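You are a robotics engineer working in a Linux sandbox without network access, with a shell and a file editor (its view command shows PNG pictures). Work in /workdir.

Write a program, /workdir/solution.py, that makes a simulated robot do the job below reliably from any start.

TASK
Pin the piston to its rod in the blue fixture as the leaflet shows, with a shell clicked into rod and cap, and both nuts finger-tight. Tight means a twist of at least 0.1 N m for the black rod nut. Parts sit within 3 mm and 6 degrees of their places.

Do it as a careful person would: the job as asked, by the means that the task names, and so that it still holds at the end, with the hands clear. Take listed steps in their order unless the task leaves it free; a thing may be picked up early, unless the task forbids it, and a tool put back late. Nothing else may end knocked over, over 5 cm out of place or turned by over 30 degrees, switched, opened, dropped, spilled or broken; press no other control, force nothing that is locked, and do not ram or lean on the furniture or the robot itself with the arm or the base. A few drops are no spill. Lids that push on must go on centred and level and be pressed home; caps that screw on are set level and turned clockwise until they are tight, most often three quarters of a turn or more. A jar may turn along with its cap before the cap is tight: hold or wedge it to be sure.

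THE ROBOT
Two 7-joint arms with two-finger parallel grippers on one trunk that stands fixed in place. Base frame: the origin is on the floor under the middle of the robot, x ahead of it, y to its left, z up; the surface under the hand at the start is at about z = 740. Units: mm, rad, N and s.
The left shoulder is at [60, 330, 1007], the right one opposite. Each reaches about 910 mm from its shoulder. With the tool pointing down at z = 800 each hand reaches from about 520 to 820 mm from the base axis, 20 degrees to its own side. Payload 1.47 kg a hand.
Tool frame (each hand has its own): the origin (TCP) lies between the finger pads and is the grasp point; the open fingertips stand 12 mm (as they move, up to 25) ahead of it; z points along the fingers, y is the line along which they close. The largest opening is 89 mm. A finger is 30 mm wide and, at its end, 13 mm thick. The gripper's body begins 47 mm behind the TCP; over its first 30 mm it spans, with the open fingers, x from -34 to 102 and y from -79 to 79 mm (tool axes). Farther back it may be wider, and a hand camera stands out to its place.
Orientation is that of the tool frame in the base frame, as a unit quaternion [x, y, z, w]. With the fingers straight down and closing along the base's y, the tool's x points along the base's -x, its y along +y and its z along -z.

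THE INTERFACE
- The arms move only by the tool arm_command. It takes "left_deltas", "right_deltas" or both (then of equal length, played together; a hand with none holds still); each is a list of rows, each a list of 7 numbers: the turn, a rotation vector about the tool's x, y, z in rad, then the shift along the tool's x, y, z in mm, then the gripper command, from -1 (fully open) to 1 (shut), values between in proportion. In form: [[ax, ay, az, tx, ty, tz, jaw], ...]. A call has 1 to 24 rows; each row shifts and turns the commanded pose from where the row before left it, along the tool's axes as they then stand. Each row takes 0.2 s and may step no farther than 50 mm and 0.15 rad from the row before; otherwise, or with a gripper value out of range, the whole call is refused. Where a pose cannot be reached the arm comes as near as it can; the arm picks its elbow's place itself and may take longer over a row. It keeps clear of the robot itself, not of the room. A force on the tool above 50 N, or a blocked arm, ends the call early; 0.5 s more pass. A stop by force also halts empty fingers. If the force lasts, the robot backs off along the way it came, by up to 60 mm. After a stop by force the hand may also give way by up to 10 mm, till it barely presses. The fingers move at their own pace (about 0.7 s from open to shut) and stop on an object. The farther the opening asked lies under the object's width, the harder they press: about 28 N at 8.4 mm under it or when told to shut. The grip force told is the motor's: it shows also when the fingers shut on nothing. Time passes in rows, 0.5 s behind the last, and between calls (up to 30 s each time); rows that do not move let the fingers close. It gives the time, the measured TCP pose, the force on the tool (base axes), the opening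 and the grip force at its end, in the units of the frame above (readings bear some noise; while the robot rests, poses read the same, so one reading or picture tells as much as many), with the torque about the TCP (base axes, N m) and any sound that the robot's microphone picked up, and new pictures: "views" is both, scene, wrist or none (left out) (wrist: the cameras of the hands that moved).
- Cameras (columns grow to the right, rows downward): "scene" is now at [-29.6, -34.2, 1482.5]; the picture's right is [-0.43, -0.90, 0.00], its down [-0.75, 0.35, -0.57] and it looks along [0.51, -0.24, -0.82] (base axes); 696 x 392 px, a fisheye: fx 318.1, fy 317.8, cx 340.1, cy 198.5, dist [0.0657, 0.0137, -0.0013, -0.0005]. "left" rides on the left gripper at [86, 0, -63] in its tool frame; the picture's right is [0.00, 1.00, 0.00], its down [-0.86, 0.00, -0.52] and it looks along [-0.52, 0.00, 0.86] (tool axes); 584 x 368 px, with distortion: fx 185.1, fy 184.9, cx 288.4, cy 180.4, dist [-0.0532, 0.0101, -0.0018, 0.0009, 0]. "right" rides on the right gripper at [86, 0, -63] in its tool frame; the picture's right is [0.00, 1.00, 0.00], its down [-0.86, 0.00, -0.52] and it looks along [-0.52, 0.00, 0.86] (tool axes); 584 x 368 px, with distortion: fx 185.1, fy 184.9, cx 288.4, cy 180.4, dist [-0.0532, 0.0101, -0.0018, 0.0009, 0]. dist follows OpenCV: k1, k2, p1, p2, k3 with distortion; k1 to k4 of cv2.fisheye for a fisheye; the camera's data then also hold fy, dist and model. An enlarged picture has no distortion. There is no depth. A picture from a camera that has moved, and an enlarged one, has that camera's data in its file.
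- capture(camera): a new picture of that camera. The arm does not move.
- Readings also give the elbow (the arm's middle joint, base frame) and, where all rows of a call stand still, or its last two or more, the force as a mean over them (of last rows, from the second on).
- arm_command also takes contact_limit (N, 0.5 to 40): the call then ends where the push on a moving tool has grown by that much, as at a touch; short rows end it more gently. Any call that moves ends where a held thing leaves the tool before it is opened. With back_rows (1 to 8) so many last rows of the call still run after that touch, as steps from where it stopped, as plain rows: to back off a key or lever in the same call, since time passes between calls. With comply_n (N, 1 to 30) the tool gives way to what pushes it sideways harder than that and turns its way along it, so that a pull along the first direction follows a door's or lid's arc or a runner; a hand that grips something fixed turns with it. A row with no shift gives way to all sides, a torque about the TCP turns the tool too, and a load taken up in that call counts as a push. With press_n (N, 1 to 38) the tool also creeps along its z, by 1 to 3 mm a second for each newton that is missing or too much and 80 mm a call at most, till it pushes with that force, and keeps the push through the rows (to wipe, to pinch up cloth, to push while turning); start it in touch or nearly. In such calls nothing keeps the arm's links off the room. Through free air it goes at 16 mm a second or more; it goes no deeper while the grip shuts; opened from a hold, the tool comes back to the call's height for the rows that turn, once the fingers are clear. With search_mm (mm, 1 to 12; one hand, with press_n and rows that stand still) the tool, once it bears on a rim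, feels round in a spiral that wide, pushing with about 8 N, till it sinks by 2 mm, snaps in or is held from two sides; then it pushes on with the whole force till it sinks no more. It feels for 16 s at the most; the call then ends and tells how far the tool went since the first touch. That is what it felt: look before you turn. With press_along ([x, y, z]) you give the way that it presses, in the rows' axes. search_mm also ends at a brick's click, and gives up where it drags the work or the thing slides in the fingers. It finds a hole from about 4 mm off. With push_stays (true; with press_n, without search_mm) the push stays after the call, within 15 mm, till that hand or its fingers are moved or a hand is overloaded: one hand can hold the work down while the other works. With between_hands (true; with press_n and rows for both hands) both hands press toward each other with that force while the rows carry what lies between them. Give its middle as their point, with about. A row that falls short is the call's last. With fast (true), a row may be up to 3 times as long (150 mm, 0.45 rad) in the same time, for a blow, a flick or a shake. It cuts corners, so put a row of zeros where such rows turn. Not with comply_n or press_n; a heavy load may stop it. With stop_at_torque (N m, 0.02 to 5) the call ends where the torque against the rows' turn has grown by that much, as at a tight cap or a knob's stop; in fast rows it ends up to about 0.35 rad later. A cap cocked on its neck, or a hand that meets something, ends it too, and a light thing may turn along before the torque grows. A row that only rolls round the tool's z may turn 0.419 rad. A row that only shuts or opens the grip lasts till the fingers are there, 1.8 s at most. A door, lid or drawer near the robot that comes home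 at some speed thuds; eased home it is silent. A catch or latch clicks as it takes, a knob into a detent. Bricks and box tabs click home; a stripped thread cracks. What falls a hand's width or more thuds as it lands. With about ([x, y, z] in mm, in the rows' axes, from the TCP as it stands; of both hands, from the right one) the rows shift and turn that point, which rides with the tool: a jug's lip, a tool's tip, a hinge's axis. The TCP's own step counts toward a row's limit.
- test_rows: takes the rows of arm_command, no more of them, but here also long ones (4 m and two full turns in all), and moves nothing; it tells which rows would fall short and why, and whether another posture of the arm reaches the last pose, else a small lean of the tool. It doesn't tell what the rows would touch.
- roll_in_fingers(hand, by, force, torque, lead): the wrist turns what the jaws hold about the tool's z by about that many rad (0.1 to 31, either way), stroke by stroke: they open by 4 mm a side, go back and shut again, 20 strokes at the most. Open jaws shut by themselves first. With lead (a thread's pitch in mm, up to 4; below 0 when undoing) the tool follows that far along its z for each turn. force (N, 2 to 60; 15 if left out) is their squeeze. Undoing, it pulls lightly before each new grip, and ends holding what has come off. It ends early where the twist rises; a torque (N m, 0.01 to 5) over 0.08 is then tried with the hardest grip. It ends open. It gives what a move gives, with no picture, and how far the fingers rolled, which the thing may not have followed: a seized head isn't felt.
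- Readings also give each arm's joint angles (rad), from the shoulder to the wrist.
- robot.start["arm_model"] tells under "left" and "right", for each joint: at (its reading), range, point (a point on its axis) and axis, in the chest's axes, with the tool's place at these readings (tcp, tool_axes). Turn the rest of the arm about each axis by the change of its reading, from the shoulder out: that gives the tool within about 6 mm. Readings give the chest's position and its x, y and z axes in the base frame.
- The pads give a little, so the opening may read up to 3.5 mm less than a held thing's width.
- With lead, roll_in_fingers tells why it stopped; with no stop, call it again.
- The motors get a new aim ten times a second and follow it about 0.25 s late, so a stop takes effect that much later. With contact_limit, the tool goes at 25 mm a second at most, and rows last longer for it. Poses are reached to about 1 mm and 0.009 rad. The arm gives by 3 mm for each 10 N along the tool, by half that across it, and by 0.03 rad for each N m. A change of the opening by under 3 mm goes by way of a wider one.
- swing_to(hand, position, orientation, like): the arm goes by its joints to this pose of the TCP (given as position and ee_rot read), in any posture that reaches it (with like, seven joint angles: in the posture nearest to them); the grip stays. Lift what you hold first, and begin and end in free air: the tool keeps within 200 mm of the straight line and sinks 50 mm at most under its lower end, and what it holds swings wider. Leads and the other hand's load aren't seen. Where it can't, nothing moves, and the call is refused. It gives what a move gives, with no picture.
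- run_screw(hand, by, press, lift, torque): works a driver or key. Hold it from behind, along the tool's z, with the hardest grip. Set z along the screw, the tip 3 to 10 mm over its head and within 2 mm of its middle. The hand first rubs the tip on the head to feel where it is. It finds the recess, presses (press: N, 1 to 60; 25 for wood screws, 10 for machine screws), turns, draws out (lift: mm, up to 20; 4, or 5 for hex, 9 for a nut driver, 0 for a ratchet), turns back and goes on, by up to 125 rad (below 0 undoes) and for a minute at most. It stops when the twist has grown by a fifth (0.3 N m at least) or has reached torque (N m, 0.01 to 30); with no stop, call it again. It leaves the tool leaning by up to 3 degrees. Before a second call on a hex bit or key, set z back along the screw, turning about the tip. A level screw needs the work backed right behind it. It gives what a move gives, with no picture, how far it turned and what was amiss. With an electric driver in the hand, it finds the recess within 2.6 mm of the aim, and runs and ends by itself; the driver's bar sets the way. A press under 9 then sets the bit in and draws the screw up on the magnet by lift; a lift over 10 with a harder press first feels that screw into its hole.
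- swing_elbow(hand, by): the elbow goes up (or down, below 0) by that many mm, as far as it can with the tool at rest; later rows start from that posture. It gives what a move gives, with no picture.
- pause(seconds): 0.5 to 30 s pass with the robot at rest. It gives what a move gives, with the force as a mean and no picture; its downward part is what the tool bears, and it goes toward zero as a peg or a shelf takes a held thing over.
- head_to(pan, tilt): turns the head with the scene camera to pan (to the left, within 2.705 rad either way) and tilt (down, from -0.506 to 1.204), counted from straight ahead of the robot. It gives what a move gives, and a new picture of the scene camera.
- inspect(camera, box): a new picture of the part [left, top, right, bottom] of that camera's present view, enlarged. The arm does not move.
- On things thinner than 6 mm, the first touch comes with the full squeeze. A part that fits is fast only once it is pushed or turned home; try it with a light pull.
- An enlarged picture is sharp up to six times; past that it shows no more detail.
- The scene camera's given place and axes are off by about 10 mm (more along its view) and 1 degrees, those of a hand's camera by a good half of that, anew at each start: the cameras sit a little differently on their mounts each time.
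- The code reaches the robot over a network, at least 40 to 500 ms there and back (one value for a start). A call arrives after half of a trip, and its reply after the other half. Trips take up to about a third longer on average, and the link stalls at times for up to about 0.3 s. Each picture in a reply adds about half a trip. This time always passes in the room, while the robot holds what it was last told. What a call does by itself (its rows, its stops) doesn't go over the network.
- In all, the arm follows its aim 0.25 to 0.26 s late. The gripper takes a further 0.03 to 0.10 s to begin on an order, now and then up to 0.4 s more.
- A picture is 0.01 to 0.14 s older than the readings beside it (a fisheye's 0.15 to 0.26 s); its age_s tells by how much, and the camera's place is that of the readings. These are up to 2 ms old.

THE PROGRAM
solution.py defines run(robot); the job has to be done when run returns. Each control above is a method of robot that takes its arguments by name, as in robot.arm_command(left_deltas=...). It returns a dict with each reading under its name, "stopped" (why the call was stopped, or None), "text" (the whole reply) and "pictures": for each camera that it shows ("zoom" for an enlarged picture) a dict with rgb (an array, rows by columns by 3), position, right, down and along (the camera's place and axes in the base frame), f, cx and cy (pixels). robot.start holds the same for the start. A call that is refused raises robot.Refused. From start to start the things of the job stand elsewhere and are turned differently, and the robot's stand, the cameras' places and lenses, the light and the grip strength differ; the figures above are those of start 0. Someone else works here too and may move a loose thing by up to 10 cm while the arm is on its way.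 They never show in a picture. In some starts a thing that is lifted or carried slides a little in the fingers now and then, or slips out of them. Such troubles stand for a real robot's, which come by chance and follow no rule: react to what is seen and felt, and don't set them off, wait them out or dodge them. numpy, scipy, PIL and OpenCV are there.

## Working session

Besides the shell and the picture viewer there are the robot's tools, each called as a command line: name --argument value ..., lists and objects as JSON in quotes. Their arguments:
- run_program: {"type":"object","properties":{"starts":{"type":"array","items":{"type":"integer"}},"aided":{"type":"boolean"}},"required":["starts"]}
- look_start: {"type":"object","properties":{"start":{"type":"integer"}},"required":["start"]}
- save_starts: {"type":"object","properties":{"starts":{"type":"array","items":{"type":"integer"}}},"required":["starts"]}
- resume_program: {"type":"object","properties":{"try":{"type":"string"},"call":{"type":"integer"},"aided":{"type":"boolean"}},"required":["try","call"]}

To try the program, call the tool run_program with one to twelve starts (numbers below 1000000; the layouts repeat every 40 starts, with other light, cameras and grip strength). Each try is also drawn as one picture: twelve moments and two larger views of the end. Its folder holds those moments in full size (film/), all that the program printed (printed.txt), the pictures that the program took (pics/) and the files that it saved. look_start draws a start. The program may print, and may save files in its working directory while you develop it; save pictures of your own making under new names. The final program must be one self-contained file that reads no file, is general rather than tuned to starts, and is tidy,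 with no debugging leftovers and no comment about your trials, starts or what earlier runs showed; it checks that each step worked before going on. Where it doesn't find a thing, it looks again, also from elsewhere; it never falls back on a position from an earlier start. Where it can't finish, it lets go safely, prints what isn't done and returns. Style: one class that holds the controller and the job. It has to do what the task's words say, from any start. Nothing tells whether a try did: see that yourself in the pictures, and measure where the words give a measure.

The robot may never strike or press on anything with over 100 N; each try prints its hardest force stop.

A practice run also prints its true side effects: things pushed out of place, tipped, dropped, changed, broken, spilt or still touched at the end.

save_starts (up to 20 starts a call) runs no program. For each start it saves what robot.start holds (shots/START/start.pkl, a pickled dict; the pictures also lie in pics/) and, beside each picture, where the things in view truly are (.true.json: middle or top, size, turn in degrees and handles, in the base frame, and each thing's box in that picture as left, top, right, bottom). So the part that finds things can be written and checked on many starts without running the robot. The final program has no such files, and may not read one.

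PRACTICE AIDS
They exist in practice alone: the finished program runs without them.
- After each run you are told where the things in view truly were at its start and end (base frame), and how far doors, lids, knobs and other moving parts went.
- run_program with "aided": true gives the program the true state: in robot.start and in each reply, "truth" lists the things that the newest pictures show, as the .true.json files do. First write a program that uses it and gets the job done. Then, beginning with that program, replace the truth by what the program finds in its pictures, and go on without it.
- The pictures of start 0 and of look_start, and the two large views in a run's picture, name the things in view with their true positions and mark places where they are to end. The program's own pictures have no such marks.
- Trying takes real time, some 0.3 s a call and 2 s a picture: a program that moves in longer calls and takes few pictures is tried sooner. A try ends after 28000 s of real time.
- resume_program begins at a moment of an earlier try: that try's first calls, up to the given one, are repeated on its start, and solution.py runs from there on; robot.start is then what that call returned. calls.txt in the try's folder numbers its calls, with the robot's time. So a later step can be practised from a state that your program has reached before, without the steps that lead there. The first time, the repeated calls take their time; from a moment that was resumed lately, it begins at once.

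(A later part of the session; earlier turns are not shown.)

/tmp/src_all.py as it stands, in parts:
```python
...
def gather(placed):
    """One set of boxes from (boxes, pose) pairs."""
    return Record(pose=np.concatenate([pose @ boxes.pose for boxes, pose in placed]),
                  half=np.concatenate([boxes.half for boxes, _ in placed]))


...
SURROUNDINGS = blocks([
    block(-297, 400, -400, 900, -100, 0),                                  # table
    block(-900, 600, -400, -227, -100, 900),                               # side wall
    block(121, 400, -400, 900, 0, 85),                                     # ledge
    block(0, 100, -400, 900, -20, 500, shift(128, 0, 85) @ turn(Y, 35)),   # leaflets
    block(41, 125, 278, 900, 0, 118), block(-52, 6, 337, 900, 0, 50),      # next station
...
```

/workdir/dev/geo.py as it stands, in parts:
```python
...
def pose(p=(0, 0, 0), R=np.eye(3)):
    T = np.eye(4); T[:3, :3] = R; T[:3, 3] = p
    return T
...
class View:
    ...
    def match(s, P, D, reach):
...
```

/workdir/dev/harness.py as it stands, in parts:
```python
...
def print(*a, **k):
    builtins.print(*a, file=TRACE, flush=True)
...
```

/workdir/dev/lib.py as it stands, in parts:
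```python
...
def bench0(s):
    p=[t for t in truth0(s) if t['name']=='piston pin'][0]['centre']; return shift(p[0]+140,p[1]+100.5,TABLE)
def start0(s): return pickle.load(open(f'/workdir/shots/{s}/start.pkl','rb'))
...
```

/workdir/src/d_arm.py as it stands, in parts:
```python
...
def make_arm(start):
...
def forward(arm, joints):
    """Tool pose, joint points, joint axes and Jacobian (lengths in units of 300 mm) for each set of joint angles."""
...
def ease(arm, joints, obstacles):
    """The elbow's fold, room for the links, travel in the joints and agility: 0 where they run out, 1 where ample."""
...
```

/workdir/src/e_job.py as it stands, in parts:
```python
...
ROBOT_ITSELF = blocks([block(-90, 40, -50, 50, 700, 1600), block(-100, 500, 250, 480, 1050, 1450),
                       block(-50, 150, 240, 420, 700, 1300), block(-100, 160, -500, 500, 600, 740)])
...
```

run_program --starts '[1,2,4,5,7,8,9,15,16,19,21,24]' --aided true

```text
start 1: the program ran to its end; ended at 1148 s after 597 calls; force stops 0; side effects: none; picture: runs/023_start1/film.png
truly, at the start (base frame, mm): piston middle [396.0, -254.0, 765.0], turned 171.0 degrees; connecting rod middle [484.0, -70.0, 750.0], turned -76.0 degrees; piston pin middle [410.0, -371.0, 767.0], turned -90.0 degrees; rod cap middle [617.0, -192.0, 754.0], turned 164.0 degrees; bearing shell middle [346.0, -76.0, 750.0], turned -122.0 degrees; bearing shell middle [333.0, -150.0, 750.0], turned -102.0 degrees; black rod nut middle [486.0, -186.0, 745.0], turned 41.0 degrees; black rod nut middle [333.0, -430.0, 745.0], turned -74.0 degrees; air line plug middle [380.0, 28.0, 746.0], turned 90.0 degrees; air line plug middle [420.0, 28.0, 746.0], turned 90.0 degrees; air line plug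 middle [340.0, 28.0, 746.0], turned 90.0 degrees; air line plug middle [460.0, 28.0, 746.0], turned 90.0 degrees; air line plug middle [300.0, 28.0, 746.0], turned 90.0 degrees
truly, at the end (base frame, mm): piston middle [549.0, -272.0, 769.0], turned -91.0 degrees; connecting rod middle [550.0, -272.0, 847.0], turned -91.0 degrees; piston pin middle [549.0, -272.0, 771.0], turned 89.0 degrees; rod cap middle [551.0, -273.0, 908.0], turned 89.0 degrees; bearing shell middle [551.0, -273.0, 904.0], turned 89.0 degrees; bearing shell middle [550.0, -272.0, 883.0], turned -91.0 degrees; black rod nut middle [550.0, -304.0, 926.0], turned 6.0 degrees; black rod nut middle [551.0, -240.0, 926.0], turned -113.0 degrees; valve bridge middle [415.0, 530.0, 748.0], turned -86.0 degrees; piston and rod leaflet middle [777.0, -256.0, 953.0], turned -90.0 degrees; valve bridge middle [415.0, 580.0, 748.0], turned -94.0 degrees; rocker shaft middle [565.0, 510.0, 753.0], turned -90.0 degrees; air line plug middle [420.0, 28.0, 746.0], turned 90.0 degrees; air line plug middle [380.0, 28.0, 746.0], turned 90.0 degrees; air line plug middle [460.0, 28.0, 746.0], turned 90.0 degrees; black valve spring middle [385.0, 662.0, 761.0], turned 60.0 degrees

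start 2: the program ran to its end; ended at 900 s after 382 calls; force stops 0; side effects: none; picture: runs/023_start2/film.png
truly, at the start (base frame, mm): piston middle [503.0, -314.0, 765.0], turned 179.0 degrees; connecting rod middle [594.0, -173.0, 750.0], turned -100.0 degrees; piston pin middle [460.0, -421.0, 767.0], turned -90.0 degrees; rod cap middle [424.0, -170.0, 754.0], turned 101.0 degrees; bearing shell middle [372.0, -105.0, 750.0], turned -91.0 degrees; bearing shell middle [392.0, -321.0, 750.0], turned -92.0 degrees; black rod nut middle [446.0, -80.0, 745.0], turned -129.0 degrees; black rod nut middle [355.0, -480.0, 745.0], turned 67.0 degrees; air line plug middle [350.0, -22.0, 746.0], turned 90.0 degrees; air line plug middle [390.0, -22.0, 746.0], turned 90.0 degrees; air line plug middle [430.0, -22.0, 746.0], turned 90.0 degrees; air line plug middle [470.0, -22.0, 746.0], turned 90.0 degrees; air line plug middle [510.0, -22.0, 746.0], turned 90.0 degrees
truly, at the end (base frame, mm): piston middle [600.0, -322.0, 769.0], turned -91.0 degrees; connecting rod middle [600.0, -323.0, 847.0], turned -91.0 degrees; piston pin middle [601.0, -322.0, 772.0], turned 89.0 degrees; rod cap middle [600.0, -322.0, 908.0], turned 89.0 degrees; bearing shell middle [600.0, -322.0, 904.0], turned -91.0 degrees; bearing shell middle [600.0, -323.0, 883.0], turned -92.0 degrees; black rod nut middle [601.0, -291.0, 926.0], turned -173.0 degrees; black rod nut middle [600.0, -355.0, 926.0], turned 69.0 degrees; valve bridge middle [465.0, 480.0, 748.0], turned -86.0 degrees; valve bridge middle [465.0, 530.0, 748.0], turned -94.0 degrees; piston and rod leaflet middle [833.0, -307.0, 953.0], turned -92.0 degrees; black valve spring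 middle [435.0, 612.0, 761.0], turned 60.0 degrees; air line plug middle [470.0, -22.0, 746.0], turned 90.0 degrees; rocker shaft middle [615.0, 460.0, 753.0], turned -90.0 degrees; air line plug middle [430.0, -22.0, 746.0], turned 90.0 degrees; air line plug middle [510.0, -22.0, 746.0], turned 90.0 degrees

start 4: the program ran to its end; ended at 1154 s after 458 calls; force stops 0; side effects: none; picture: runs/023_start4/film.png
truly, at the start (base frame, mm): piston middle [299.0, -342.0, 765.0], turned -149.0 degrees; connecting rod middle [541.0, -144.0, 750.0], turned -87.0 degrees; piston pin middle [410.0, -372.0, 767.0], turned -90.0 degrees; rod cap middle [472.0, -47.0, 754.0], turned -169.0 degrees; bearing shell middle [362.0, -166.0, 750.0], turned -100.0 degrees; bearing shell middle [342.0, -102.0, 750.0], turned -73.0 degrees; black rod nut middle [418.0, -246.0, 745.0], turned -45.0 degrees; black rod nut middle [348.0, -230.0, 745.0], turned 108.0 degrees; air line plug middle [460.0, 28.0, 746.0], turned 90.0 degrees; air line plug middle [420.0, 28.0, 746.0], turned 90.0 degrees; air line plug middle [380.0, 28.0, 746.0], turned 90.0 degrees; air line plug middle [340.0, 28.0, 746.0], turned 90.0 degrees; air line plug middle [300.0, 28.0, 746.0], turned 90.0 degrees; air line chart middle [777.0, 197.0, 953.0], turned -90.0 degrees; piston and rod leaflet middle [774.0, -251.0, 953.0], turned -90.0 degrees
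truly, at the end (base frame, mm): piston middle [550.0, -272.0, 769.0], turned -91.0 degrees; connecting rod middle [550.0, -272.0, 847.0], turned -91.0 degrees; piston pin middle [551.0, -272.0, 771.0], turned 89.0 degrees; rod cap middle [550.0, -273.0, 908.0], turned 89.0 degrees; bearing shell middle [550.0, -272.0, 883.0], turned -91.0 degrees; bearing shell middle [550.0, -273.0, 904.0], turned 88.0 degrees; black rod nut middle [549.0, -304.0, 926.0], turned -111.0 degrees; black rod nut middle [550.0, -240.0, 926.0], turned -58.0 degrees; valve bridge middle [415.0, 530.0, 748.0], turned -86.0 degrees; piston and rod leaflet middle [774.0, -251.0, 953.0], turned -90.0 degrees; valve bridge middle [415.0, 580.0, 748.0], turned -94.0 degrees; rocker shaft middle [565.0, 510.0, 753.0], turned -90.0 degrees; air line plug middle [420.0, 28.0, 746.0], turned 90.0 degrees; air line plug middle [380.0, 28.0, 746.0], turned 90.0 degrees; air line plug middle [460.0, 28.0, 746.0], turned 90.0 degrees; black valve spring middle [385.0, 662.0, 761.0], turned 60.0 degrees

start 5: the program ran to its end; ended at 932 s after 411 calls; force stops 0; side effects: none; picture: runs/023_start5/film.png
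truly, at the start (base frame, mm): piston middle [413.0, -285.0, 765.0], turned -169.0 degrees; connecting rod middle [543.0, -102.0, 750.0], turned -97.0 degrees; piston pin middle [410.0, -372.0, 767.0], turned -90.0 degrees; rod cap middle [397.0, -157.0, 754.0], turned -115.0 degrees; bearing shell middle [293.0, -82.0, 750.0], turned -95.0 degrees; bearing shell middle [335.0, -217.0, 750.0], turned -73.0 degrees; black rod nut middle [564.0, -393.0, 745.0], turned 30.0 degrees; black rod nut middle [413.0, -41.0, 745.0], turned -41.0 degrees; air line plug middle [380.0, 28.0, 746.0], turned 90.0 degrees; air line plug middle [420.0, 28.0, 746.0], turned 90.0 degrees; air line plug middle [340.0, 28.0, 746.0], turned 90.0 degrees; air line plug middle [460.0, 28.0, 746.0], turned 90.0 degrees; air line plug middle [300.0, 28.0, 746.0], turned 90.0 degrees
truly, at the end (base frame, mm): piston middle [550.0, -271.0, 769.0], turned -90.0 degrees; connecting rod middle [550.0, -270.0, 847.0], turned -91.0 degrees; piston pin middle [551.0, -270.0, 772.0], turned 90.0 degrees; rod cap middle [550.0, -270.0, 908.0], turned 89.0 degrees; bearing shell middle [550.0, -270.0, 904.0], turned 88.0 degrees; bearing shell middle [550.0, -270.0, 883.0], turned 89.0 degrees; black rod nut middle [550.0, -302.0, 926.0], turned -43.0 degrees; black rod nut middle [551.0, -238.0, 926.0], turned -113.0 degrees; valve bridge middle [415.0, 530.0, 748.0], turned -86.0 degrees; piston and rod leaflet middle [783.0, -244.0, 953.0], turned -89.0 degrees; valve bridge middle [415.0, 580.0, 748.0], turned -94.0 degrees; rocker shaft middle [565.0, 510.0, 753.0], turned -90.0 degrees; air line plug middle [420.0, 28.0, 746.0], turned 90.0 degrees; air line plug middle [380.0, 28.0,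 746.0], turned 90.0 degrees; air line plug middle [460.0, 28.0, 746.0], turned 90.0 degrees; black valve spring middle [385.0, 662.0, 761.0], turned 60.0 degrees

start 7: the program ran to its end; ended at 261 s after 161 calls; force stops 0; side effects: none; picture: runs/023_start7/film.png
truly, at the start (base frame, mm): piston middle [412.0, -385.0, 765.0], turned 167.0 degrees; connecting rod middle [624.0, -89.0, 750.0], turned -69.0 degrees; piston pin middle [510.0, -372.0, 767.0], turned -90.0 degrees; rod cap middle [514.0, -240.0, 754.0], turned 127.0 degrees; bearing shell middle [433.0, -32.0, 750.0], turned -92.0 degrees; bearing shell middle [429.0, -207.0, 750.0], turned -114.0 degrees; black rod nut middle [447.0, -130.0, 745.0], turned 94.0 degrees; black rod nut middle [565.0, -343.0, 745.0], turned -159.0 degrees; air line plug middle [400.0, 28.0, 746.0], turned 90.0 degrees; air line plug middle [440.0, 28.0, 746.0], turned 90.0 degrees; air line plug middle [480.0, 28.0, 746.0], turned 90.0 degrees
truly, at the end (base frame, mm): piston middle [650.0, -271.0, 769.0], turned -93.0 degrees; connecting rod middle [624.0, -89.0, 750.0], turned -69.0 degrees; piston pin middle [510.0, -372.0, 767.0], turned -90.0 degrees; rod cap middle [630.0, -412.0, 754.0], turned 60.0 degrees; bearing shell middle [433.0, -32.0, 750.0], turned -92.0 degrees; bearing shell middle [429.0, -207.0, 750.0], turned -114.0 degrees; black rod nut middle [447.0, -130.0, 745.0], turned 94.0 degrees; black rod nut middle [565.0, -343.0, 745.0], turned -159.0 degrees; piston and rod leaflet middle [877.0, -256.0, 953.0], turned -90.0 degrees; valve bridge middle [515.0, 530.0, 748.0], turned -86.0 degrees; valve bridge middle [515.0, 580.0, 748.0], turned -94.0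 degrees; air line plug middle [520.0, 28.0, 746.0], turned 90.0 degrees; air line plug middle [480.0, 28.0, 746.0], turned 90.0 degrees; air line plug middle [560.0, 28.0, 746.0], turned 90.0 degrees; air line plug middle [440.0, 28.0, 746.0], turned 90.0 degrees
gave up seat_piston0

start 8: the program ran to its end; ended at 529 s after 350 calls; force stops 0; side effects: none; picture: runs/023_start8/film.png
truly, at the start (base frame, mm): piston middle [469.0, -302.0, 765.0], turned -167.0 degrees; connecting rod middle [615.0, -126.0, 750.0], turned -70.0 degrees; piston pin middle [460.0, -422.0, 767.0], turned -90.0 degrees; rod cap middle [513.0, -227.0, 754.0], turned 3.0 degrees; bearing shell middle [358.0, -118.0, 750.0], turned -119.0 degrees; bearing shell middle [386.0, -229.0, 750.0], turned -90.0 degrees; black rod nut middle [475.0, -491.0, 745.0], turned -99.0 degrees; black rod nut middle [451.0, -124.0, 745.0], turned 23.0 degrees; air line plug middle [470.0, -22.0, 746.0], turned 90.0 degrees; air line plug middle [430.0, -22.0, 746.0], turned 90.0 degrees; air line plug middle [510.0, -22.0, 746.0], turned 90.0 degrees; air line plug middle [390.0, -22.0, 746.0], turned 90.0 degrees; air line plug middle [350.0, -22.0, 746.0], turned 90.0 degrees; air line chart middle [827.0, 147.0, 953.0], turned -90.0 degrees
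truly, at the end (base frame, mm): piston middle [600.0, -321.0, 769.0], turned -90.0 degrees; connecting rod middle [599.0, -321.0, 847.0], turned -90.0 degrees; piston pin middle [601.0, -321.0, 771.0], turned 90.0 degrees; rod cap middle [599.0, -320.0, 908.0], turned -90.0 degrees; bearing shell middle [599.0, -320.0, 904.0], turned 90.0 degrees; bearing shell middle [599.0, -321.0, 883.0], turned -90.0 degrees; black rod nut middle [475.0, -491.0, 745.0], turned -99.0 degrees; black rod nut middle [451.0, -124.0, 745.0], turned 23.0 degrees; valve bridge middle [465.0, 480.0, 748.0], turned -86.0 degrees; valve bridge middle [465.0, 530.0, 748.0], turned -94.0 degrees; piston and rod leaflet middle [833.0, -316.0, 953.0], turned -90.0 degrees; black valve spring middle [435.0, 612.0, 761.0], turned 60.0 degrees; air line plug middle [470.0, -22.0, 746.0], turned 90.0 degrees; rocker shaft middle [615.0, 460.0, 753.0], turned -90.0 degrees; air line plug middle [430.0, -22.0, 746.0], turned 90.0 degrees; air line plug middle [510.0, -22.0, 746.0], turned 90.0 degrees
gave up lambda5

start 9: the program ran to its end; ended at 221 s after 156 calls; force stops 2, the hardest at 50 N; side effects: none; picture: runs/023_start9/film.png
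truly, at the start (base frame, mm): piston middle [528.0, -307.0, 765.0], turned 115.0 degrees; connecting rod middle [680.0, -186.0, 750.0], turned -83.0 degrees; piston pin middle [510.0, -421.0, 767.0], turned -90.0 degrees; rod cap middle [418.0, -428.0, 754.0], turned 121.0 degrees; bearing shell middle [435.0, -95.0, 750.0], turned -83.0 degrees; bearing shell middle [407.0, -231.0, 750.0], turned -95.0 degrees; black rod nut middle [496.0, -115.0, 745.0], turned -52.0 degrees; black rod nut middle [604.0, -83.0, 745.0], turned -164.0 degrees; air line plug middle [400.0, -22.0, 746.0], turned 90.0 degrees; air line plug middle [440.0, -22.0, 746.0], turned 90.0 degrees; air line plug middle [480.0, -22.0, 746.0], turned 90.0 degrees; air line plug middle [520.0, -22.0, 746.0], turned 90.0 degrees; air line plug middle [560.0, -22.0, 746.0], turned 90.0 degrees
truly, at the end (base frame, mm): piston middle [650.0, -322.0, 769.0], turned 90.0 degrees; connecting rod middle [680.0, -186.0, 750.0], turned -83.0 degrees; piston pin middle [510.0, -421.0, 767.0], turned -90.0 degrees; rod cap middle [418.0, -428.0, 754.0], turned 121.0 degrees; bearing shell middle [435.0, -95.0, 750.0], turned -83.0 degrees; bearing shell middle [407.0, -231.0, 750.0], turned -95.0 degrees; black rod nut middle [496.0, -115.0, 745.0], turned -52.0 degrees; black rod nut middle [604.0, -83.0, 745.0], turned -164.0 degrees; valve bridge middle [515.0, 480.0, 748.0], turned -86.0 degrees; piston and rod leaflet middle [871.0, -310.0, 953.0], turned -91.0 degrees; valve bridge middle [515.0, 530.0, 748.0], turned -94.0 degrees; black valve spring middle [485.0, 612.0, 761.0], turned 60.0 degrees; air line plug middle [520.0, -22.0, 746.0], turned 90.0 degrees; air line plug middle [480.0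, -22.0, 746.0], turned 90.0 degrees; air line plug middle [560.0, -22.0, 746.0], turned 90.0 degrees; air line plug middle [440.0, -22.0, 746.0], turned 90.0 degrees
gave up seat_piston0

start 15: the program ran to its end; ended at 197 s after 143 calls; force stops 0; side effects: none; picture: runs/023_start15/film.png
truly, at the start (base frame, mm): piston middle [511.0, -373.0, 765.0], turned 116.0 degrees; connecting rod middle [599.0, -224.0, 750.0], turned -119.0 degrees; piston pin middle [510.0, -472.0, 767.0], turned -90.0 degrees; rod cap middle [431.0, -501.0, 754.0], turned -58.0 degrees; bearing shell middle [468.0, -194.0, 750.0], turned -87.0 degrees; bearing shell middle [411.0, -321.0, 750.0], turned -114.0 degrees; black rod nut middle [405.0, -267.0, 745.0], turned -7.0 degrees; black rod nut middle [591.0, -537.0, 745.0], turned 8.0 degrees; air line plug middle [400.0, -72.0, 746.0], turned 90.0 degrees; air line plug middle [440.0, -72.0, 746.0], turned 90.0 degrees; air line plug middle [480.0, -72.0, 746.0], turned 90.0 degrees
truly, at the end (base frame, mm): piston middle [650.0, -371.0, 769.0], turned 86.0 degrees; connecting rod middle [599.0, -224.0, 750.0], turned -119.0 degrees; piston pin middle [510.0, -472.0, 767.0], turned -90.0 degrees; rod cap middle [431.0, -501.0, 754.0], turned -58.0 degrees; bearing shell middle [468.0, -194.0, 750.0], turned -87.0 degrees; bearing shell middle [411.0, -321.0, 750.0], turned -114.0 degrees; black rod nut middle [405.0, -267.0, 745.0], turned -7.0 degrees; black rod nut middle [591.0, -537.0, 745.0], turned 8.0 degrees; valve bridge middle [515.0, 430.0, 748.0], turned -86.0 degrees; valve bridge middle [515.0, 480.0, 748.0], turned -94.0 degrees; piston and rod leaflet middle [876.0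, -353.0, 953.0], turned -89.0 degrees; black valve spring middle [485.0, 562.0, 761.0], turned 60.0 degrees; black valve spring middle [485.0, 619.0, 761.0], turned 10.0 degrees; air line plug middle [520.0, -72.0, 746.0], turned 90.0 degrees; air line plug middle [480.0, -72.0, 746.0], turned 90.0 degrees; air line plug middle [560.0, -72.0, 746.0], turned 90.0 degrees
gave up seat_piston0

start 16: the program ran to its end; ended at 404 s after 231 calls; force stops 0; side effects: none; picture: runs/023_start16/film.png
truly, at the start (base frame, mm): piston middle [315.0, -410.0, 765.0], turned -108.0 degrees; connecting rod middle [520.0, -93.0, 750.0], turned -69.0 degrees; piston pin middle [410.0, -371.0, 767.0], turned -90.0 degrees; rod cap middle [411.0, -258.0, 754.0], turned -124.0 degrees; bearing shell middle [378.0, -69.0, 750.0], turned -101.0 degrees; bearing shell middle [298.0, -306.0, 750.0], turned -118.0 degrees; black rod nut middle [488.0, -413.0, 745.0], turned 66.0 degrees; black rod nut middle [316.0, -191.0, 745.0], turned 128.0 degrees; air line plug middle [380.0, 28.0, 746.0], turned 90.0 degrees; air line plug middle [420.0, 28.0, 746.0], turned 90.0 degrees; air line plug middle [340.0, 28.0, 746.0], turned 90.0 degrees; air line plug middle [460.0, 28.0, 746.0], turned 90.0 degrees; air line plug middle [300.0, 28.0, 746.0], turned 90.0 degrees
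truly, at the end (base frame, mm): piston middle [380.0, -159.0, 765.0], turned -33.0 degrees; connecting rod middle [520.0, -93.0, 750.0], turned -69.0 degrees; piston pin middle [410.0, -371.0, 767.0], turned -90.0 degrees; rod cap middle [411.0, -258.0, 754.0], turned -124.0 degrees; bearing shell middle [378.0, -69.0, 750.0], turned -101.0 degrees; bearing shell middle [298.0, -306.0, 750.0], turned -118.0 degrees; black rod nut middle [488.0, -413.0, 745.0], turned 66.0 degrees; black rod nut middle [316.0, -191.0, 745.0], turned 128.0 degrees; valve bridge middle [415.0, 530.0, 748.0], turned -86.0 degrees; piston and rod leaflet middle [774.0, -245.0, 953.0], turned -92.0 degrees; valve bridge middle [415.0, 580.0, 748.0], turned -94.0 degrees; rocker shaft middle [565.0, 510.0, 753.0], turned -90.0 degrees; air line plug middle [420.0, 28.0, 746.0], turned 90.0 degrees; air line plug middle [380.0, 28.0, 746.0], turned 90.0 degrees; air line plug middle [460.0, 28.0, 746.0], turned 90.0 degrees; black valve spring middle [385.0, 662.0, 761.0], turned 60.0 degrees
gave up seat_piston0

start 19: the program ran to its end; ended at 1154 s after 479 calls; force stops 0; side effects: none; picture: runs/023_start19/film.png
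truly, at the start (base frame, mm): piston middle [408.0, -509.0, 765.0], turned -120.0 degrees; connecting rod middle [633.0, -177.0, 750.0], turned -78.0 degrees; piston pin middle [510.0, -472.0, 767.0], turned -90.0 degrees; rod cap middle [473.0, -145.0, 754.0], turned -148.0 degrees; bearing shell middle [499.0, -226.0, 750.0], turned -89.0 degrees; bearing shell middle [386.0, -274.0, 750.0], turned -98.0 degrees; black rod nut middle [581.0, -306.0, 745.0], turned -45.0 degrees; black rod nut middle [380.0, -197.0, 745.0], turned -33.0 degrees; air line plug middle [400.0, -72.0, 746.0], turned 90.0 degrees; air line plug middle [440.0, -72.0, 746.0], turned 90.0 degrees; air line plug middle [480.0, -72.0, 746.0], turned 90.0 degrees
truly, at the end (base frame, mm): piston middle [650.0, -372.0, 769.0], turned 90.0 degrees; connecting rod middle [650.0, -373.0, 847.0], turned -91.0 degrees; piston pin middle [650.0, -372.0, 772.0], turned -91.0 degrees; rod cap middle [649.0, -373.0, 908.0], turned 89.0 degrees; bearing shell middle [650.0, -373.0, 883.0], turned -91.0 degrees; bearing shell middle [649.0, -373.0, 904.0], turned 89.0 degrees; black rod nut middle [649.0, -405.0, 926.0], turned -49.0 degrees; black rod nut middle [650.0, -341.0, 926.0], turned -52.0 degrees; valve bridge middle [515.0, 430.0, 748.0], turned -86.0 degrees; valve bridge middle [515.0, 480.0, 748.0], turned -94.0 degrees; black valve spring middle [485.0, 562.0, 761.0], turned 60.0 degrees; piston and rod leaflet middle [887.0, -359.0, 953.0], turned -89.0 degrees; black valve spring middle [485.0, 619.0, 761.0], turned 10.0 degrees; air line plug middle [520.0, -72.0, 746.0], turned 90.0 degrees; air line plug middle [560.0, -72.0, 746.0], turned 90.0 degrees; air line plug middle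 [480.0, -72.0, 746.0], turned 90.0 degrees

start 21: the program ran to its end; ended at 907 s after 436 calls; force stops 0; side effects: none; picture: runs/023_start21/film.png
truly, at the start (base frame, mm): piston middle [397.0, -296.0, 765.0], turned 39.0 degrees; connecting rod middle [493.0, -102.0, 750.0], turned -88.0 degrees; piston pin middle [410.0, -371.0, 767.0], turned -90.0 degrees; rod cap middle [471.0, -182.0, 754.0], turned -178.0 degrees; bearing shell middle [350.0, -204.0, 750.0], turned -79.0 degrees; bearing shell middle [293.0, -262.0, 750.0], turned -113.0 degrees; black rod nut middle [479.0, -388.0, 745.0], turned -91.0 degrees; black rod nut middle [305.0, -122.0, 745.0], turned -23.0 degrees; air line plug middle [380.0, 28.0, 746.0], turned 90.0 degrees; air line plug middle [420.0, 28.0, 746.0], turned 90.0 degrees; air line plug middle [340.0, 28.0, 746.0], turned 90.0 degrees; air line plug middle [460.0, 28.0, 746.0], turned 90.0 degrees; air line plug middle [300.0, 28.0, 746.0], turned 90.0 degrees
truly, at the end (base frame, mm): piston middle [550.0, -271.0, 769.0], turned 90.0 degrees; connecting rod middle [550.0, -271.0, 847.0], turned -91.0 degrees; piston pin middle [551.0, -271.0, 772.0], turned 90.0 degrees; rod cap middle [551.0, -272.0, 908.0], turned 89.0 degrees; bearing shell middle [550.0, -271.0, 883.0], turned 89.0 degrees; bearing shell middle [551.0, -272.0, 904.0], turned 89.0 degrees; black rod nut middle [550.0, -303.0, 926.0], turned -112.0 degrees; black rod nut middle [551.0, -240.0, 926.0], turned -51.0 degrees; valve bridge middle [415.0, 530.0, 748.0], turned -86.0 degrees; piston and rod leaflet middle [783.0, -249.0, 953.0], turned -88.0 degrees; valve bridge middle [415.0, 580.0, 748.0],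 turned -94.0 degrees; rocker shaft middle [565.0, 510.0, 753.0], turned -90.0 degrees; air line plug middle [420.0, 28.0, 746.0], turned 90.0 degrees; air line plug middle [380.0, 28.0, 746.0], turned 90.0 degrees; air line plug middle [460.0, 28.0, 746.0], turned 90.0 degrees; black valve spring middle [385.0, 662.0, 761.0], turned 60.0 degrees

start 24: the program ran to its end; ended at 1022 s after 601 calls; force stops 0; side effects: none; picture: runs/023_start24/film.png
truly, at the start (base frame, mm): piston middle [325.0, -389.0, 765.0], turned 175.0 degrees; connecting rod middle [496.0, -76.0, 750.0], turned -94.0 degrees; piston pin middle [410.0, -371.0, 767.0], turned -90.0 degrees; rod cap middle [370.0, -201.0, 754.0], turned -125.0 degrees; bearing shell middle [317.0, -51.0, 750.0], turned -106.0 degrees; bearing shell middle [422.0, -319.0, 750.0], turned -61.0 degrees; black rod nut middle [451.0, -212.0, 745.0], turned -110.0 degrees; black rod nut middle [625.0, -136.0, 745.0], turned -72.0 degrees; air line plug middle [380.0, 28.0, 746.0], turned 90.0 degrees; air line plug middle [420.0, 28.0, 746.0], turned 90.0 degrees; air line plug middle [340.0, 28.0, 746.0], turned 90.0 degrees; air line plug middle [460.0, 28.0, 746.0], turned 90.0 degrees; air line plug middle [300.0, 28.0, 746.0], turned 90.0 degrees
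truly, at the end (base frame, mm): piston middle [549.0, -271.0, 769.0], turned -89.0 degrees; connecting rod middle [550.0, -271.0, 847.0], turned -90.0 degrees; piston pin middle [551.0, -271.0, 771.0], turned 91.0 degrees; rod cap middle [549.0, -272.0, 908.0], turned -90.0 degrees; bearing shell middle [549.0, -272.0, 904.0], turned -89.0 degrees; bearing shell middle [550.0, -271.0, 883.0], turned -90.0 degrees; black rod nut middle [550.0, -239.0, 934.0], turned -154.0 degrees; black rod nut middle [485.0, -157.0, 745.0], turned 91.0 degrees; valve bridge middle [415.0, 530.0, 748.0], turned -86.0 degrees; piston and rod leaflet middle [775.0, -246.0, 953.0], turned -88.0 degrees; valve bridge middle [415.0, 580.0, 748.0], turned -94.0 degrees; rocker shaft middle [565.0, 510.0, 753.0], turned -90.0 degrees; air line plug middle [420.0, 28.0, 746.0], turned 90.0 degrees; air line plug middle [380.0, 28.0, 746.0], turned 90.0 degrees; air line plug middle [460.0, 28.0, 746.0], turned 90.0 degrees; black valve spring middle [385.0, 662.0, 761.0], turned 60.0 degrees
gave up lambda5
```

```bash
cd /workdir; cat > dev/sum.sh <<'EOF'
#!/bin/bash
# usage: sum.sh RUNNUMBER : troubles by step
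for d in $(ls -d runs/$1_start* | sort -t t -k3 -n); do echo -n "${d#*start}: "; grep -E "Trouble|== snapshot|Not done|is done|Error|thud|pop|crack" $d/trace.txt | sed -E 's/^ *\[([0-9]+)\].*heard: ([a-z, ]*).*/{\1 \2}/; s/== snapshot trouble([0-9]+).*/@\1/; s/== snapshot (seat_|line_)?([a-z_]*)([0-9]+) .*/|\2/; s/Trouble: (the )?//; s/Not done.*/NOT DONE/' | tr '\n' ' ' | sed 's/|lambda/|nut/g; s/|make_room//'; echo; done
EOF
chmod +x dev/sum.sh; dev/sum.sh 023
```

```text
1:  |piston piston lies badly in the hand. @78 piston is not where it should be. @100 |rod |pin a swing was stopped (stopped (right hand): the arm was blocked (forearm on something outside); the commanded pose is now the measured one). @203 |push_pin |rod |cap |cap |nut nut does not go onto the left stud. @487 |nut |nut The job is done. 
2:  |piston |rod |pin |push_pin |rod |cap |cap |nut |nut |nut The job is done. 
4:  |piston piston lies badly in the hand. @48 |rod |pin |push_pin |rod |cap |cap {312 thud } cap has slipped. @312 |nut |nut |nut The job is done. 
5:  |piston |rod |pin pin has slipped. @111 |push_pin |rod |cap |cap |nut |nut |nut The job is done. 
7:  |piston piston has slipped. @72 a move ended 64 mm short (stopped in row 6 (right hand): the arm was blocked; the commanded pose is now the measured one). @109 a move ended 92 mm short (stopped in row 2 (right hand): the arm was blocked; the commanded pose is now the measured one). @110 piston is not to be seen. @136 piston is not to be seen. @160 NOT DONE 
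8:  |piston |rod |pin |push_pin |rod |cap |cap |nut no grip was found for the nut. @321 no grip was found for the nut. @327 no grip was found for the nut. @333 no grip was found for the nut. @339 no grip was found for the nut. @345 NOT DONE 
9: fixture cannot be measured. @21  |piston a move ended 58 mm short (stopped in row 11 (right hand): the force on the tool passed its limit at 50 N (the readings are from after the stop); the commanded pose is now the measured one). @80 a move ended 85 mm short (stopped in row 3 (right hand): the force on the tool passed its limit at 50 N (the readings are from after the stop); the commanded pose is now the measured one). @81 piston is not to be seen. @106 piston is not to be seen. @130 piston is not to be seen. @155 NOT DONE 
15:  |piston a move ended 68 mm short (stopped in row 6 (right hand): the arm was blocked; the commanded pose is now the measured one). @64 a move ended 96 mm short (stopped in row 2 (right hand): the arm was blocked; the commanded pose is now the measured one). @65 piston is not to be seen. @91 piston is not to be seen. @115 piston is not to be seen. @139 NOT DONE 
16: fixture cannot be measured. @19  |piston piston lies badly in the hand. @74 piston lies badly in the hand. @134 piston lies badly in the hand. @162 piston lies badly in the hand. @190 piston lies badly in the hand. @217 NOT DONE 
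19:  |piston piston is not where it should be. @60 |rod rod lies badly in the hand. @120 {134 thud} |pin |push_pin |rod |cap |cap |nut |nut |nut The job is done. 
21:  |piston {47 thud } piston has slipped. @47 |rod |pin |push_pin |rod |cap |cap |nut |nut |nut The job is done. 
24: fixture cannot be measured. @19  |piston a swing was stopped (stopped (right hand): the arm was blocked (forearm on something outside); the commanded pose is now the measured one). @85 a move ended 124 mm short (stopped in row 2 (right hand): the arm was blocked (forearm on something outside); the commanded pose is now the measured one). @86 |rod |pin |push_pin |rod |cap |cap |nut nut does not go onto the left stud. @426 nut has slipped. @428 nut does not go onto the left stud. @476 nut does not go onto the left stud. @530 nut does not go onto the left stud. @583 NOT DONE 
```

```bash
cd /workdir && cat > dev/seg.sh <<'EOF'
#!/bin/bash
# usage: seg.sh RUN FROM TO : all trace lines between two call numbers
sed 's/  */ /g; s/; the commanded pose[^|]*//; s/\[ /[/g; s/ \]/]/g; s/, .press_along.: \[[^]]*\]//; s/.contact_limit.: /lim /; s/stopped in row/row/' runs/$1/trace.txt | awk -v a=$2 -v b=$3 '{ if (match($0,/^ ?\[[0-9]+\]/)) { n=substr($0,RSTART,RLENGTH); gsub(/[^0-9]/,"",n); cur=n+0 } if (cur>=a && cur<=b && $0 !~ /inspect/) print }' | cut -c1-${W:-200}
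EOF
chmod +x dev/seg.sh; dev/seg.sh 023_start15 36 66 | grep -v "glide err"; echo; dev/seg.sh 023_start9 70 81 | grep -v "glide err"
```

```text
 [36] t83 arm_c n2 at [-173.61 -18.1 66.37] F[0.3 -0.4 0.] M[0.01 -0.01 -0.04] gap 88.3 
 [37] t84 arm_c n2 at [-171.41 -17.6 63.87] F[0.6 0.4 -0.5] M[0. 0.04 0.] gap 88.3 
 [38] t85 arm_c n1 at [-168.71 -16.5 61.77] F[-0.9 0.9 0.5] M[0.02 0. 0.02] gap 88.3 
 [39] t87 arm_c n7 {lim 5} at [-145.2 -4.82 41.37] F[0.6 1.3 0.1] M[0.03 -0.03 -0.02] gap 88.3 
 [40] t88 arm_c n2 {lim 5} at [-143.8 -4.72 40.07] F[0.2 -0.4 0.5] M[0.02 -0.01 -0.01] gap 88.3 
 [41] t89 arm_c n1 at [-144.3 -4.52 39.67] F[-0.6 -0.4 0.4] M[-0.02 -0.03 -0.05] gap 71.7 
 [42] t90 arm_c n3 at [-145. -5.92 80.37] F[-0.2 0.3 -3.] M[0.03 0.01 -0.01] gap 71.7 
>> hand piston share 0.88 n469 change [0.4 0.31 -0.72 0.04 0.16 -0.11] at [-139.93 -3.15 40.86 -0.18 -0.13 -154.08] [([-139.8, -2.0, 66.6], 116.0, 0)]
 [44] t94 arm_c n1 at [-144.8 -2.22 101.07] F[0.1 0. -2.7] M[-0.01 0.03 0.04] gap 71.7 
 [45] t96 swing n0 at [-140.93 105.28 193.17] F[0.1 0.2 -2.4] M[0.04 0.05 -0.02] gap 71.7 dq 0.01 q [0.17 -0.26 -0.05 2.59 0.58 0.36 0.75] 
 REFUSED swing_to it found no way there; nothing moved {'position': [572.85, -445.019, 920.715], 'like': [0.138, 0.023, -0.355, 2.597, 0.011, -0.266, -0.546], 'orientation': [0.911, 0.148, 0.355, 0.14
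 [46] t98 swing n0 at [-99.1 0.65 180.67] F[0.2 0.4 -3.7] M[0. 0.1 -0.03] gap 71.7 dq 0.02 q [0.14 -0.12 -0.19 2.59 0.3 0.05 0.1] 
 REFUSED swing_to it found no way there; nothing moved {'position': [572.85, -445.019, 920.715], 'like': [0.138, 0.023, -0.355, 2.597, 0.011, -0.266, -0.546], 'orientation': [0.911, 0.148, 0.355, 0.14
 [47] t99 swing n0 at [-86.52 -41.05 179.97] F[0.4 1. -2.4] M[0. 0.04 -0.01] gap 71.7 dq 0.03 q [0.13 -0.05 -0.27 2.6 0.13 -0.1 -0.21] 
 [48] t100 swing n0 at [-77.24 -74.16 179.47] F[0.7 -1.4 -2.] M[-0.04 0.06 -0.01] gap 71.7 dq 0.04 q [0.1 0.03 -0.31 2.6 0.04 -0.27 -0.57] 
 REFUSED swing_to it found no way there; nothing moved {'position': [564.954, -494.658, 920.024], 'like': [0.098, 0.303, -0.649, 2.6, -0.556, -0.891, -1.845], 'orientation': [0.444, 0.735, 0.199, 0.47
 [49] t102 swing n0 at [-72.37 -115.16 181.37] F[-0.3 0.8 -1.4] M[-0.04 0.06 -0.01] gap 71.7 dq 0.05 q [0.06 0.16 -0.44 2.6 -0.25 -0.58 -1.22] 
 [50] t104 swing n0 at [-84.87 -123.46 179.67] F[-0.3 -0.4 -2.4] M[-0.03 0.01 0.] gap 71.7 dq 0.01 q [0.09 0.3 -0.64 2.6 -0.55 -0.88 -1.85] 
 [51] t105 swing n0 at [-96.1 0.05 97.87] F[-1. 0.1 -2.5] M[0. 0.04 0.] gap 71.7 dq 0.02 q [0.62 0.48 -0.89 2.66 -0.53 -0.85 -2.6] 
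 [52] t106 arm_c n1 at [-80.8 -0.06 84.97] F[-0.2 0.8 -2.4] M[-0.03 0.04 -0.01] gap 71.7 
>> hand piston share 0.68 n473 change [0.98 0.41 -0.14 0.19 -0.58 0.33] at [-74.41 0.46 44.76 0.11 -0.85 -0.06] [([-73.8, 0.9, 70.6], 87.0, 1)]
 [54] t108 arm_c n3 at [-68.2 -0.36 46.27] F[-0.2 -0.2 -2.5] M[0.02 0. -0.01] gap 71.7 
 [55] t109 arm_c n2 at [-47.3 -0.58 44.67] F[-0.5 0.2 -2.1] M[0. 0.02 -0.02] gap 71.7 
 [56] t110 arm_c n1 at [-43.5 0.82 46.37] F[1. -0.9 -3.5] M[-0.04 0.01 0.] gap 71.7 
 [57] t111 arm_c n1 at [-40.8 -0.18 45.27] F[-0.1 0.5 -2.2] M[0. 0.01 0.] gap 71.7 
 [58] t113 arm_c n8 {lim 12} at [-10.6 -0.4 46.97] F[-0.1 0.6 -2.6] M[-0.01 -0.03 0.01] gap 71.7 
 [59] t115 arm_c n6 {lim 3} at [-10.5 -0.7 44.67] F[0.8 0.1 -2.3] M[0.03 0.01 0.02] gap 71.7 row 6 : TOUCH
>> felt True piston [-3.87 -0.44 4.59 -0.01 -0.29 -0.11]
 [60] t117 arm_c n13 {lim 8} at [-6.6 -0.2 45.07] F[0.1 0.4 -2.4] M[0.04 0.01 -0.01] gap 71.7 row 9 : TOUCH
>> felt True piston [-0.26 0.21 4.94 0.2 0.12 -0.02]
 [61] t118 arm_c n1 at [-6.1 -0. 45.47] F[1.1 0.1 0.6] M[0. -0.02 0.] gap 87.3 
 [62] t120 arm_c n5 at [-56.7 -0.07 87.77] F[-0.6 0. 0.1] M[0. -0.03 0.] gap 87.3 
>> see piston share 0.93 n771 change [0.51 -0.3 -0.55 -0.13 -0.26 -3.52] at [0.25 -0.09 4.4 0.07 -0.15 -3.54] [([0.2, 0.9, 29.6], 86.0, 0)]
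 [64] t122 arm_c n22 at [-39.6 0.42 83.87] F[-0.4 0.6 1.] M[-0.02 -0.01 0.03] gap 87.3 the right forearm leant on something, up to 29 N | stops so far: 1 | row 6 : the arm was blocked
Trouble: a move ended 68 mm short (row 6 (right hand): the arm was blocked
== snapshot trouble64 call 64
 [65] t124 arm_c n20 at [-39.3 3.12 84.27] F[0.6 -0.6 0.4] M[0.02 0.03 0.04] gap 87.3 the right forearm leant on something, up to 18 N | stops so far: 2 | row 2 : the arm was blocked
Trouble: a move ended 96 mm short (row 2 (right hand): the arm was blocked
== snapshot trouble65 call 65
 [66] t126 arm_c n5 at [-111.5 2.47 177.27] F[0.4 -0.4 0.3] M[-0.02 -0.01 -0.02] gap 87.3 the right forearm leant on something, up to 4 N | stops so far: 2

 [70] t132 arm_c n3 at [-64.19 0.32 43.6] F[0.4 0.4 -2.3] M[-0.03 0. 0.01] gap 71.8 
 [71] t133 arm_c n2 at [-44.19 0.61 42.5] F[-0.6 1. -2.1] M[0.01 0.06 -0.01] gap 71.8 
 [72] t134 arm_c n1 at [-40. -1.19 43.2] F[0. 0.6 -1.8] M[-0.03 -0.01 0.02] gap 71.8 
 [73] t134 arm_c n1 at [-37.6 -0.89 42.6] F[0. -0.3 -2.5] M[-0.01 -0.01 0.] gap 71.8 
 [74] t137 arm_c n8 {lim 12} at [-9.3 -0.9 43.3] F[0.1 0.5 -2.2] M[-0.01 0. 0.] gap 71.8 
 [75] t138 arm_c n6 {lim 3} at [-9. -0.7 41.4] F[-0.4 0.1 -2.8] M[0.04 0.01 -0.03] gap 71.8 row 4 : TOUCH
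>> felt True piston [-5.59 -0.6 4.17 0.09 -0.31 0.03]
 [76] t141 arm_c n13 {lim 8} at [-2.5 -0.6 41.7] F[-0.6 0.9 -1.8] M[0. 0.02 0.02] gap 71.8 row 12 : TOUCH
>> felt True piston [0.51 -0.55 4.44 0.04 0.31 -0.12]
 [77] t142 arm_c n1 at [-2.19 -0. 41.5] F[0.1 -0.1 -0.1] M[-0.03 0.01 0.01] gap 87.4 
 [78] t144 arm_c n5 at [-51.7 -2.39 81.6] F[0. -0.2 -0.9] M[0.03 0. 0.] gap 87.4 
>> see piston share 0.88 n819 change [0.18 -0.65 0.29 -0.04 -0.24 -0.12] at [0.68 -1.2 4.73 0. 0.07 -0.24] [([-0.0, -0.3, 29.7], 90.0, 0)]
 [80] t148 arm_c n23 at [-31.49 6.49 79.42] F[-0.6 -0.6 -0.7] M[-0.07 -0.04 0.] gap 87.4 stops so far: 1, the hardest at 50 N | row 11 : the force on the tool passed its limit at 50 N (the readings ar
Trouble: a move ended 58 mm short (row 11 (right hand): the force on the tool passed its limit at 50 N (the readings are from after the stop)
== snapshot trouble80 call 80
 [81] t149 arm_c n16 at [-29.89 10.19 79.52] F[-2.9 0.3 -0.9] M[-0.04 -0.09 0.07] gap 87.4 stops so far: 2, the hardest at 50 N | row 3 : the force on the tool passed its limit at 50 N (the readings a
Trouble: a move ended 85 mm short (row 3 (right hand): the force on the tool passed its limit at 50 N (the readings are from after the stop)
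== snapshot trouble81 call 81
```

```bash
cd /workdir && W=330 dev/seg.sh 023_start1 197 205 | grep -v "glide err"; echo; W=330 dev/seg.sh 023_start24 78 88 | grep -v "glide err"; grep -h "leant" runs/023_start*/trace.txt | grep -o "the right [a-z ]*leant[^|]*" | sort | uniq -c; grep -l leant runs/023_start*/trace.txt
```

```text
 [197] t321 arm_c n7 {lim 5} at [-101.61 -99.03 50.59] F[0.3 -0.1 -0.8] M[-0.01 -0.02 0.] gap 29.0 
 [198] t322 arm_c n2 {lim 5} at [-101.81 -99.73 48.69] F[-0.1 -0.3 0.6] M[0. -0.01 -0.03] gap 29.0 
 [199] t323 arm_c n1 at [-101.81 -99.73 48.69] F[-0.6 0.3 -0.1] M[-0.01 -0.03 -0.01] gap 17.4 
 [200] t325 arm_c n3 at [-104.11 -100.33 87.49] F[0.1 0.2 -0.5] M[0.01 0.01 0.02] gap 17.4 
>> hand pin share 0.98 n265 change [0.21 0.08 0.51 -0.16 -0.06 -0.78] at [-141.6 -100.78 65.78 -0.46 0.39 -179.29] [([-141.9, -99.8, 67.1], -89.0, 90)]
 [202] t329 arm_c n3 at [-117.6 -84.43 144.59] F[1. 0.9 -0.7] M[0. 0. -0.04] gap 17.4 
 [203] t332 swing n0 at [-171. -71.5 132.59] F[0.5 -0.3 -0.9] M[0.05 0. 0.] gap 17.4 dq 0.65 q [0.52 -0.29 -0.39 2.59 -0.45 1.01 0.55] the right forearm leant on something, up to 52 N | hardest press of base, trunk or arm so far: 51 N | stops so far: 1 | stopped : the arm was blocked (forearm on something outside)
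Trouble: a swing was stopped (stopped (right hand): the arm was blocked (forearm on something outside)
== snapshot trouble203 call 203
 [204] t333 arm_c n1 at [-170.9 -71.4 132.79] F[0.4 0.4 -0.7] M[0.02 -0.02 -0.01] gap 17.4 hardest press of base, trunk or arm so far: 51 N | stops so far: 1
>> hand pin share 0.97 n264 change [0.1 -0.27 -0.24 -0.02 0.14 -0.14] at [-201.49 -77.06 103.24 -22.95 27.17 173.04] [([-201.9, -76.8, 104.1], -96.0, 105)]

>> survey piston[25. -140. 25.] rod[-54. 196. 10.] cap[-180. 71. 14.] pin[-140. -100. 28.] shell[-128. -47. 11.] shell[-233. 220. 11.] nut[-99. 60. 5.] nut[74. 135. 5.]
>> plan piston cost 13.1 skirts t70a-30U -> t70a0U 2.8s
 [82] t171 arm_c n1 at [-130.98 29.9 349.25] F[0.2 -1.3 -0.5] M[-0.02 0.03 0.02] gap 87.2 
 [83] t177 arm_c n3 at [-153.75 4.96 442.25] F[0.2 0. -0.5] M[0. 0.04 0.] gap 87.2 
 [84] t179 swing n0 at [20.87 -99.12 458.55] F[-0.1 1. 0.] M[0.02 0.02 0.04] gap 87.2 dq 0.02 q [-1.04 -0.78 0.9 2.42 0.12 0.1 0.5] 
 [85] t183 swing n0 at [-42.96 -183.35 378.84] F[-4.6 3.7 0.9] M[-0.14 -0.03 0.] gap 87.7 dq 2.40 q [0.19 -0.62 -0.29 2.69 -2.31 0.77 2.31] the right forearm leant on something, up to 112 N | hardest press of base, trunk or arm so far: 110 N | stops so far: 1 | stopped : the arm was blocked (forearm on something outside)
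Trouble: a swing was stopped (stopped (right hand): the arm was blocked (forearm on something outside)
== snapshot trouble85 call 85
 [86] t186 arm_c n4 at [-47.05 -178.33 393.65] F[0.6 0.8 0.2] M[0.01 -0.01 -0.02] gap 87.3 the right forearm leant on something, up to 60 N | hardest press of base, trunk or arm so far: 110 N | stops so far: 2 | row 2 : the arm was blocked (forearm on something outside)
Trouble: a move ended 124 mm short (row 2 (right hand): the arm was blocked (forearm on something outside)
== snapshot trouble86 call 86
 [87] t188 arm_c n3 at [-48.08 -154.33 426.15] F[-0.3 0. -0.1] M[-0.01 0.03 -0.01] gap 87.3 hardest press of base, trunk or arm so far: 110 N | stops so far: 2
 [88] t190 swing n0 at [-130.98 30.8 348.95] F[-0.8 0.1 0.2] M[0.03 0.01 0.] gap 87.3 dq 0.01 q [-0.29 -0.64 0.42 2.28 0.24 1.21 0.03] hardest press of base, trunk or arm so far: 110 N | stops so far: 2
      1 the right forearm leant on something, up to 112 N 
      1 the right forearm leant on something, up to 18 N 
      1 the right forearm leant on something, up to 19 N 
      2 the right forearm leant on something, up to 29 N 
      1 the right forearm leant on something, up to 4 N 
      1 the right forearm leant on something, up to 5 N
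      1 the right forearm leant on something, up to 52 N 
      1 the right forearm leant on something, up to 60 N 
runs/023_start1/trace.txt
runs/023_start15/trace.txt
runs/023_start2/trace.txt
runs/023_start24/trace.txt
runs/023_start7/trace.txt
```

```bash
cd /workdir && grep leant runs/023_start2/trace.txt | cut -c1-250; grep -B3 leant runs/023_start2/trace.txt | cut -c1-200 | head -3; cat > /tmp/a.py <<'EOF'
exec(open('/workdir/dev/lib.py').read())
for s,qs in ((1,[[0.52,-0.29,-0.39,2.59,-0.45,1.01,0.55]]),(24,[[-1.04,-0.78,0.9,2.42,0.12,0.1,0.5],[0.19,-0.62,-0.29,2.69,-2.31,0.77,2.31]])):
    arm=make_arm(start0(s)); B=bench0(s)
    for q in qs:
        T,P,A,J=forward(arm,np.array([q]))
        print(s,q,'bench',B[:3,3]); print((P[0]).round()); print('tool',T[0,:3,3],T[0,:3,2])
        print(ease(arm,np.array([q]),gather([(SURROUNDINGS,B),(ROBOT_ITSELF,np.eye(4))])).ravel())
EOF
python3 /tmp/a.py; grep -n "swing_to" runs/023_start24/calls.txt | sed -n 1,3p; sed -n 84,86p runs/023_start24/calls.txt; ls runs/023_start24/film
```

```text
  [241] t408 arm_c n3 {'contact_limit': 5} at [-162.71  154.6    24.03] F[ 0.7  0.1 -0.2] M[-0.03  0.02 -0.05] gap 88.5  the right forearm leant on something, up to 5 N
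  [239] t404 arm_c n1  at [-133.2   160.28   42.23] F[-0.1 -0.1 -0.3] M[-0.02  0.01  0.01] gap 88.5  
   glide err [ 0.66 -0.18 -0.15  0.24  0.02 -0.18]
  [240] t406 arm_c n7 {'contact_limit': 5} at [-160.81  155.8    26.03] F[1.2 0.2 0. ] M[-0.02  0.01  0.  ] gap 88.5  
1 [0.52, -0.29, -0.39, 2.59, -0.45, 1.01, 0.55] bench [ 550.  -270.5  739.3]
[[  60. -330. 1007.]
 [  60. -330. 1007.]
 [ -12. -372. 1288.]
 [  38. -366. 1302.]
 [ 335. -303. 1126.]
 [ 335. -303. 1126.]
 [ 395. -301. 1018.]]
tool [ 381.46 -342.87  875.18] [-0.09 -0.28 -0.96]
[ 1.73 -0.07  1.    2.45]
24 [-1.04, -0.78, 0.9, 2.42, 0.12, 0.1, 0.5] bench [ 550.  -270.5  739.3]
[[  60. -330. 1007.]
 [  60. -330. 1007.]
 [ -44. -152. 1215.]
 [   3. -152. 1238.]
 [ 332. -272. 1216.]
 [ 332. -272. 1216.]
 [ 449. -297. 1247.]]
tool [ 570.92 -368.39 1198.06] [ 0.82 -0.47 -0.33]
[2.87 0.66 1.38 1.96]
24 [0.19, -0.62, -0.29, 2.69, -2.31, 0.77, 2.31] bench [ 550.  -270.5  739.3]
[[  60. -330. 1007.]
 [  60. -330. 1007.]
 [-107. -362. 1246.]
 [ -64. -369. 1275.]
 [ 272. -368. 1174.]
 [ 272. -368. 1174.]
 [ 383. -374. 1120.]]
tool [ 507.23 -457.36 1114.25] [ 0.83 -0.56 -0.04]
[ 1.07 -0.3   0.78  1.6 ]
2:2 7.9 s swing_to
3:3 10.4 s swing_to
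5:5 14.5 s swing_to
84 179.1 s swing_to
85 183.2 s swing_to
86 185.6 s arm_command
00_0s.png
01_28s.png
02_67s.png
03_126s.png
04_183s.png
05_239s.png
06_334s.png
07_419s.png
08_577s.png
09_711s.png
10_936s.png
11_1022s.png
```

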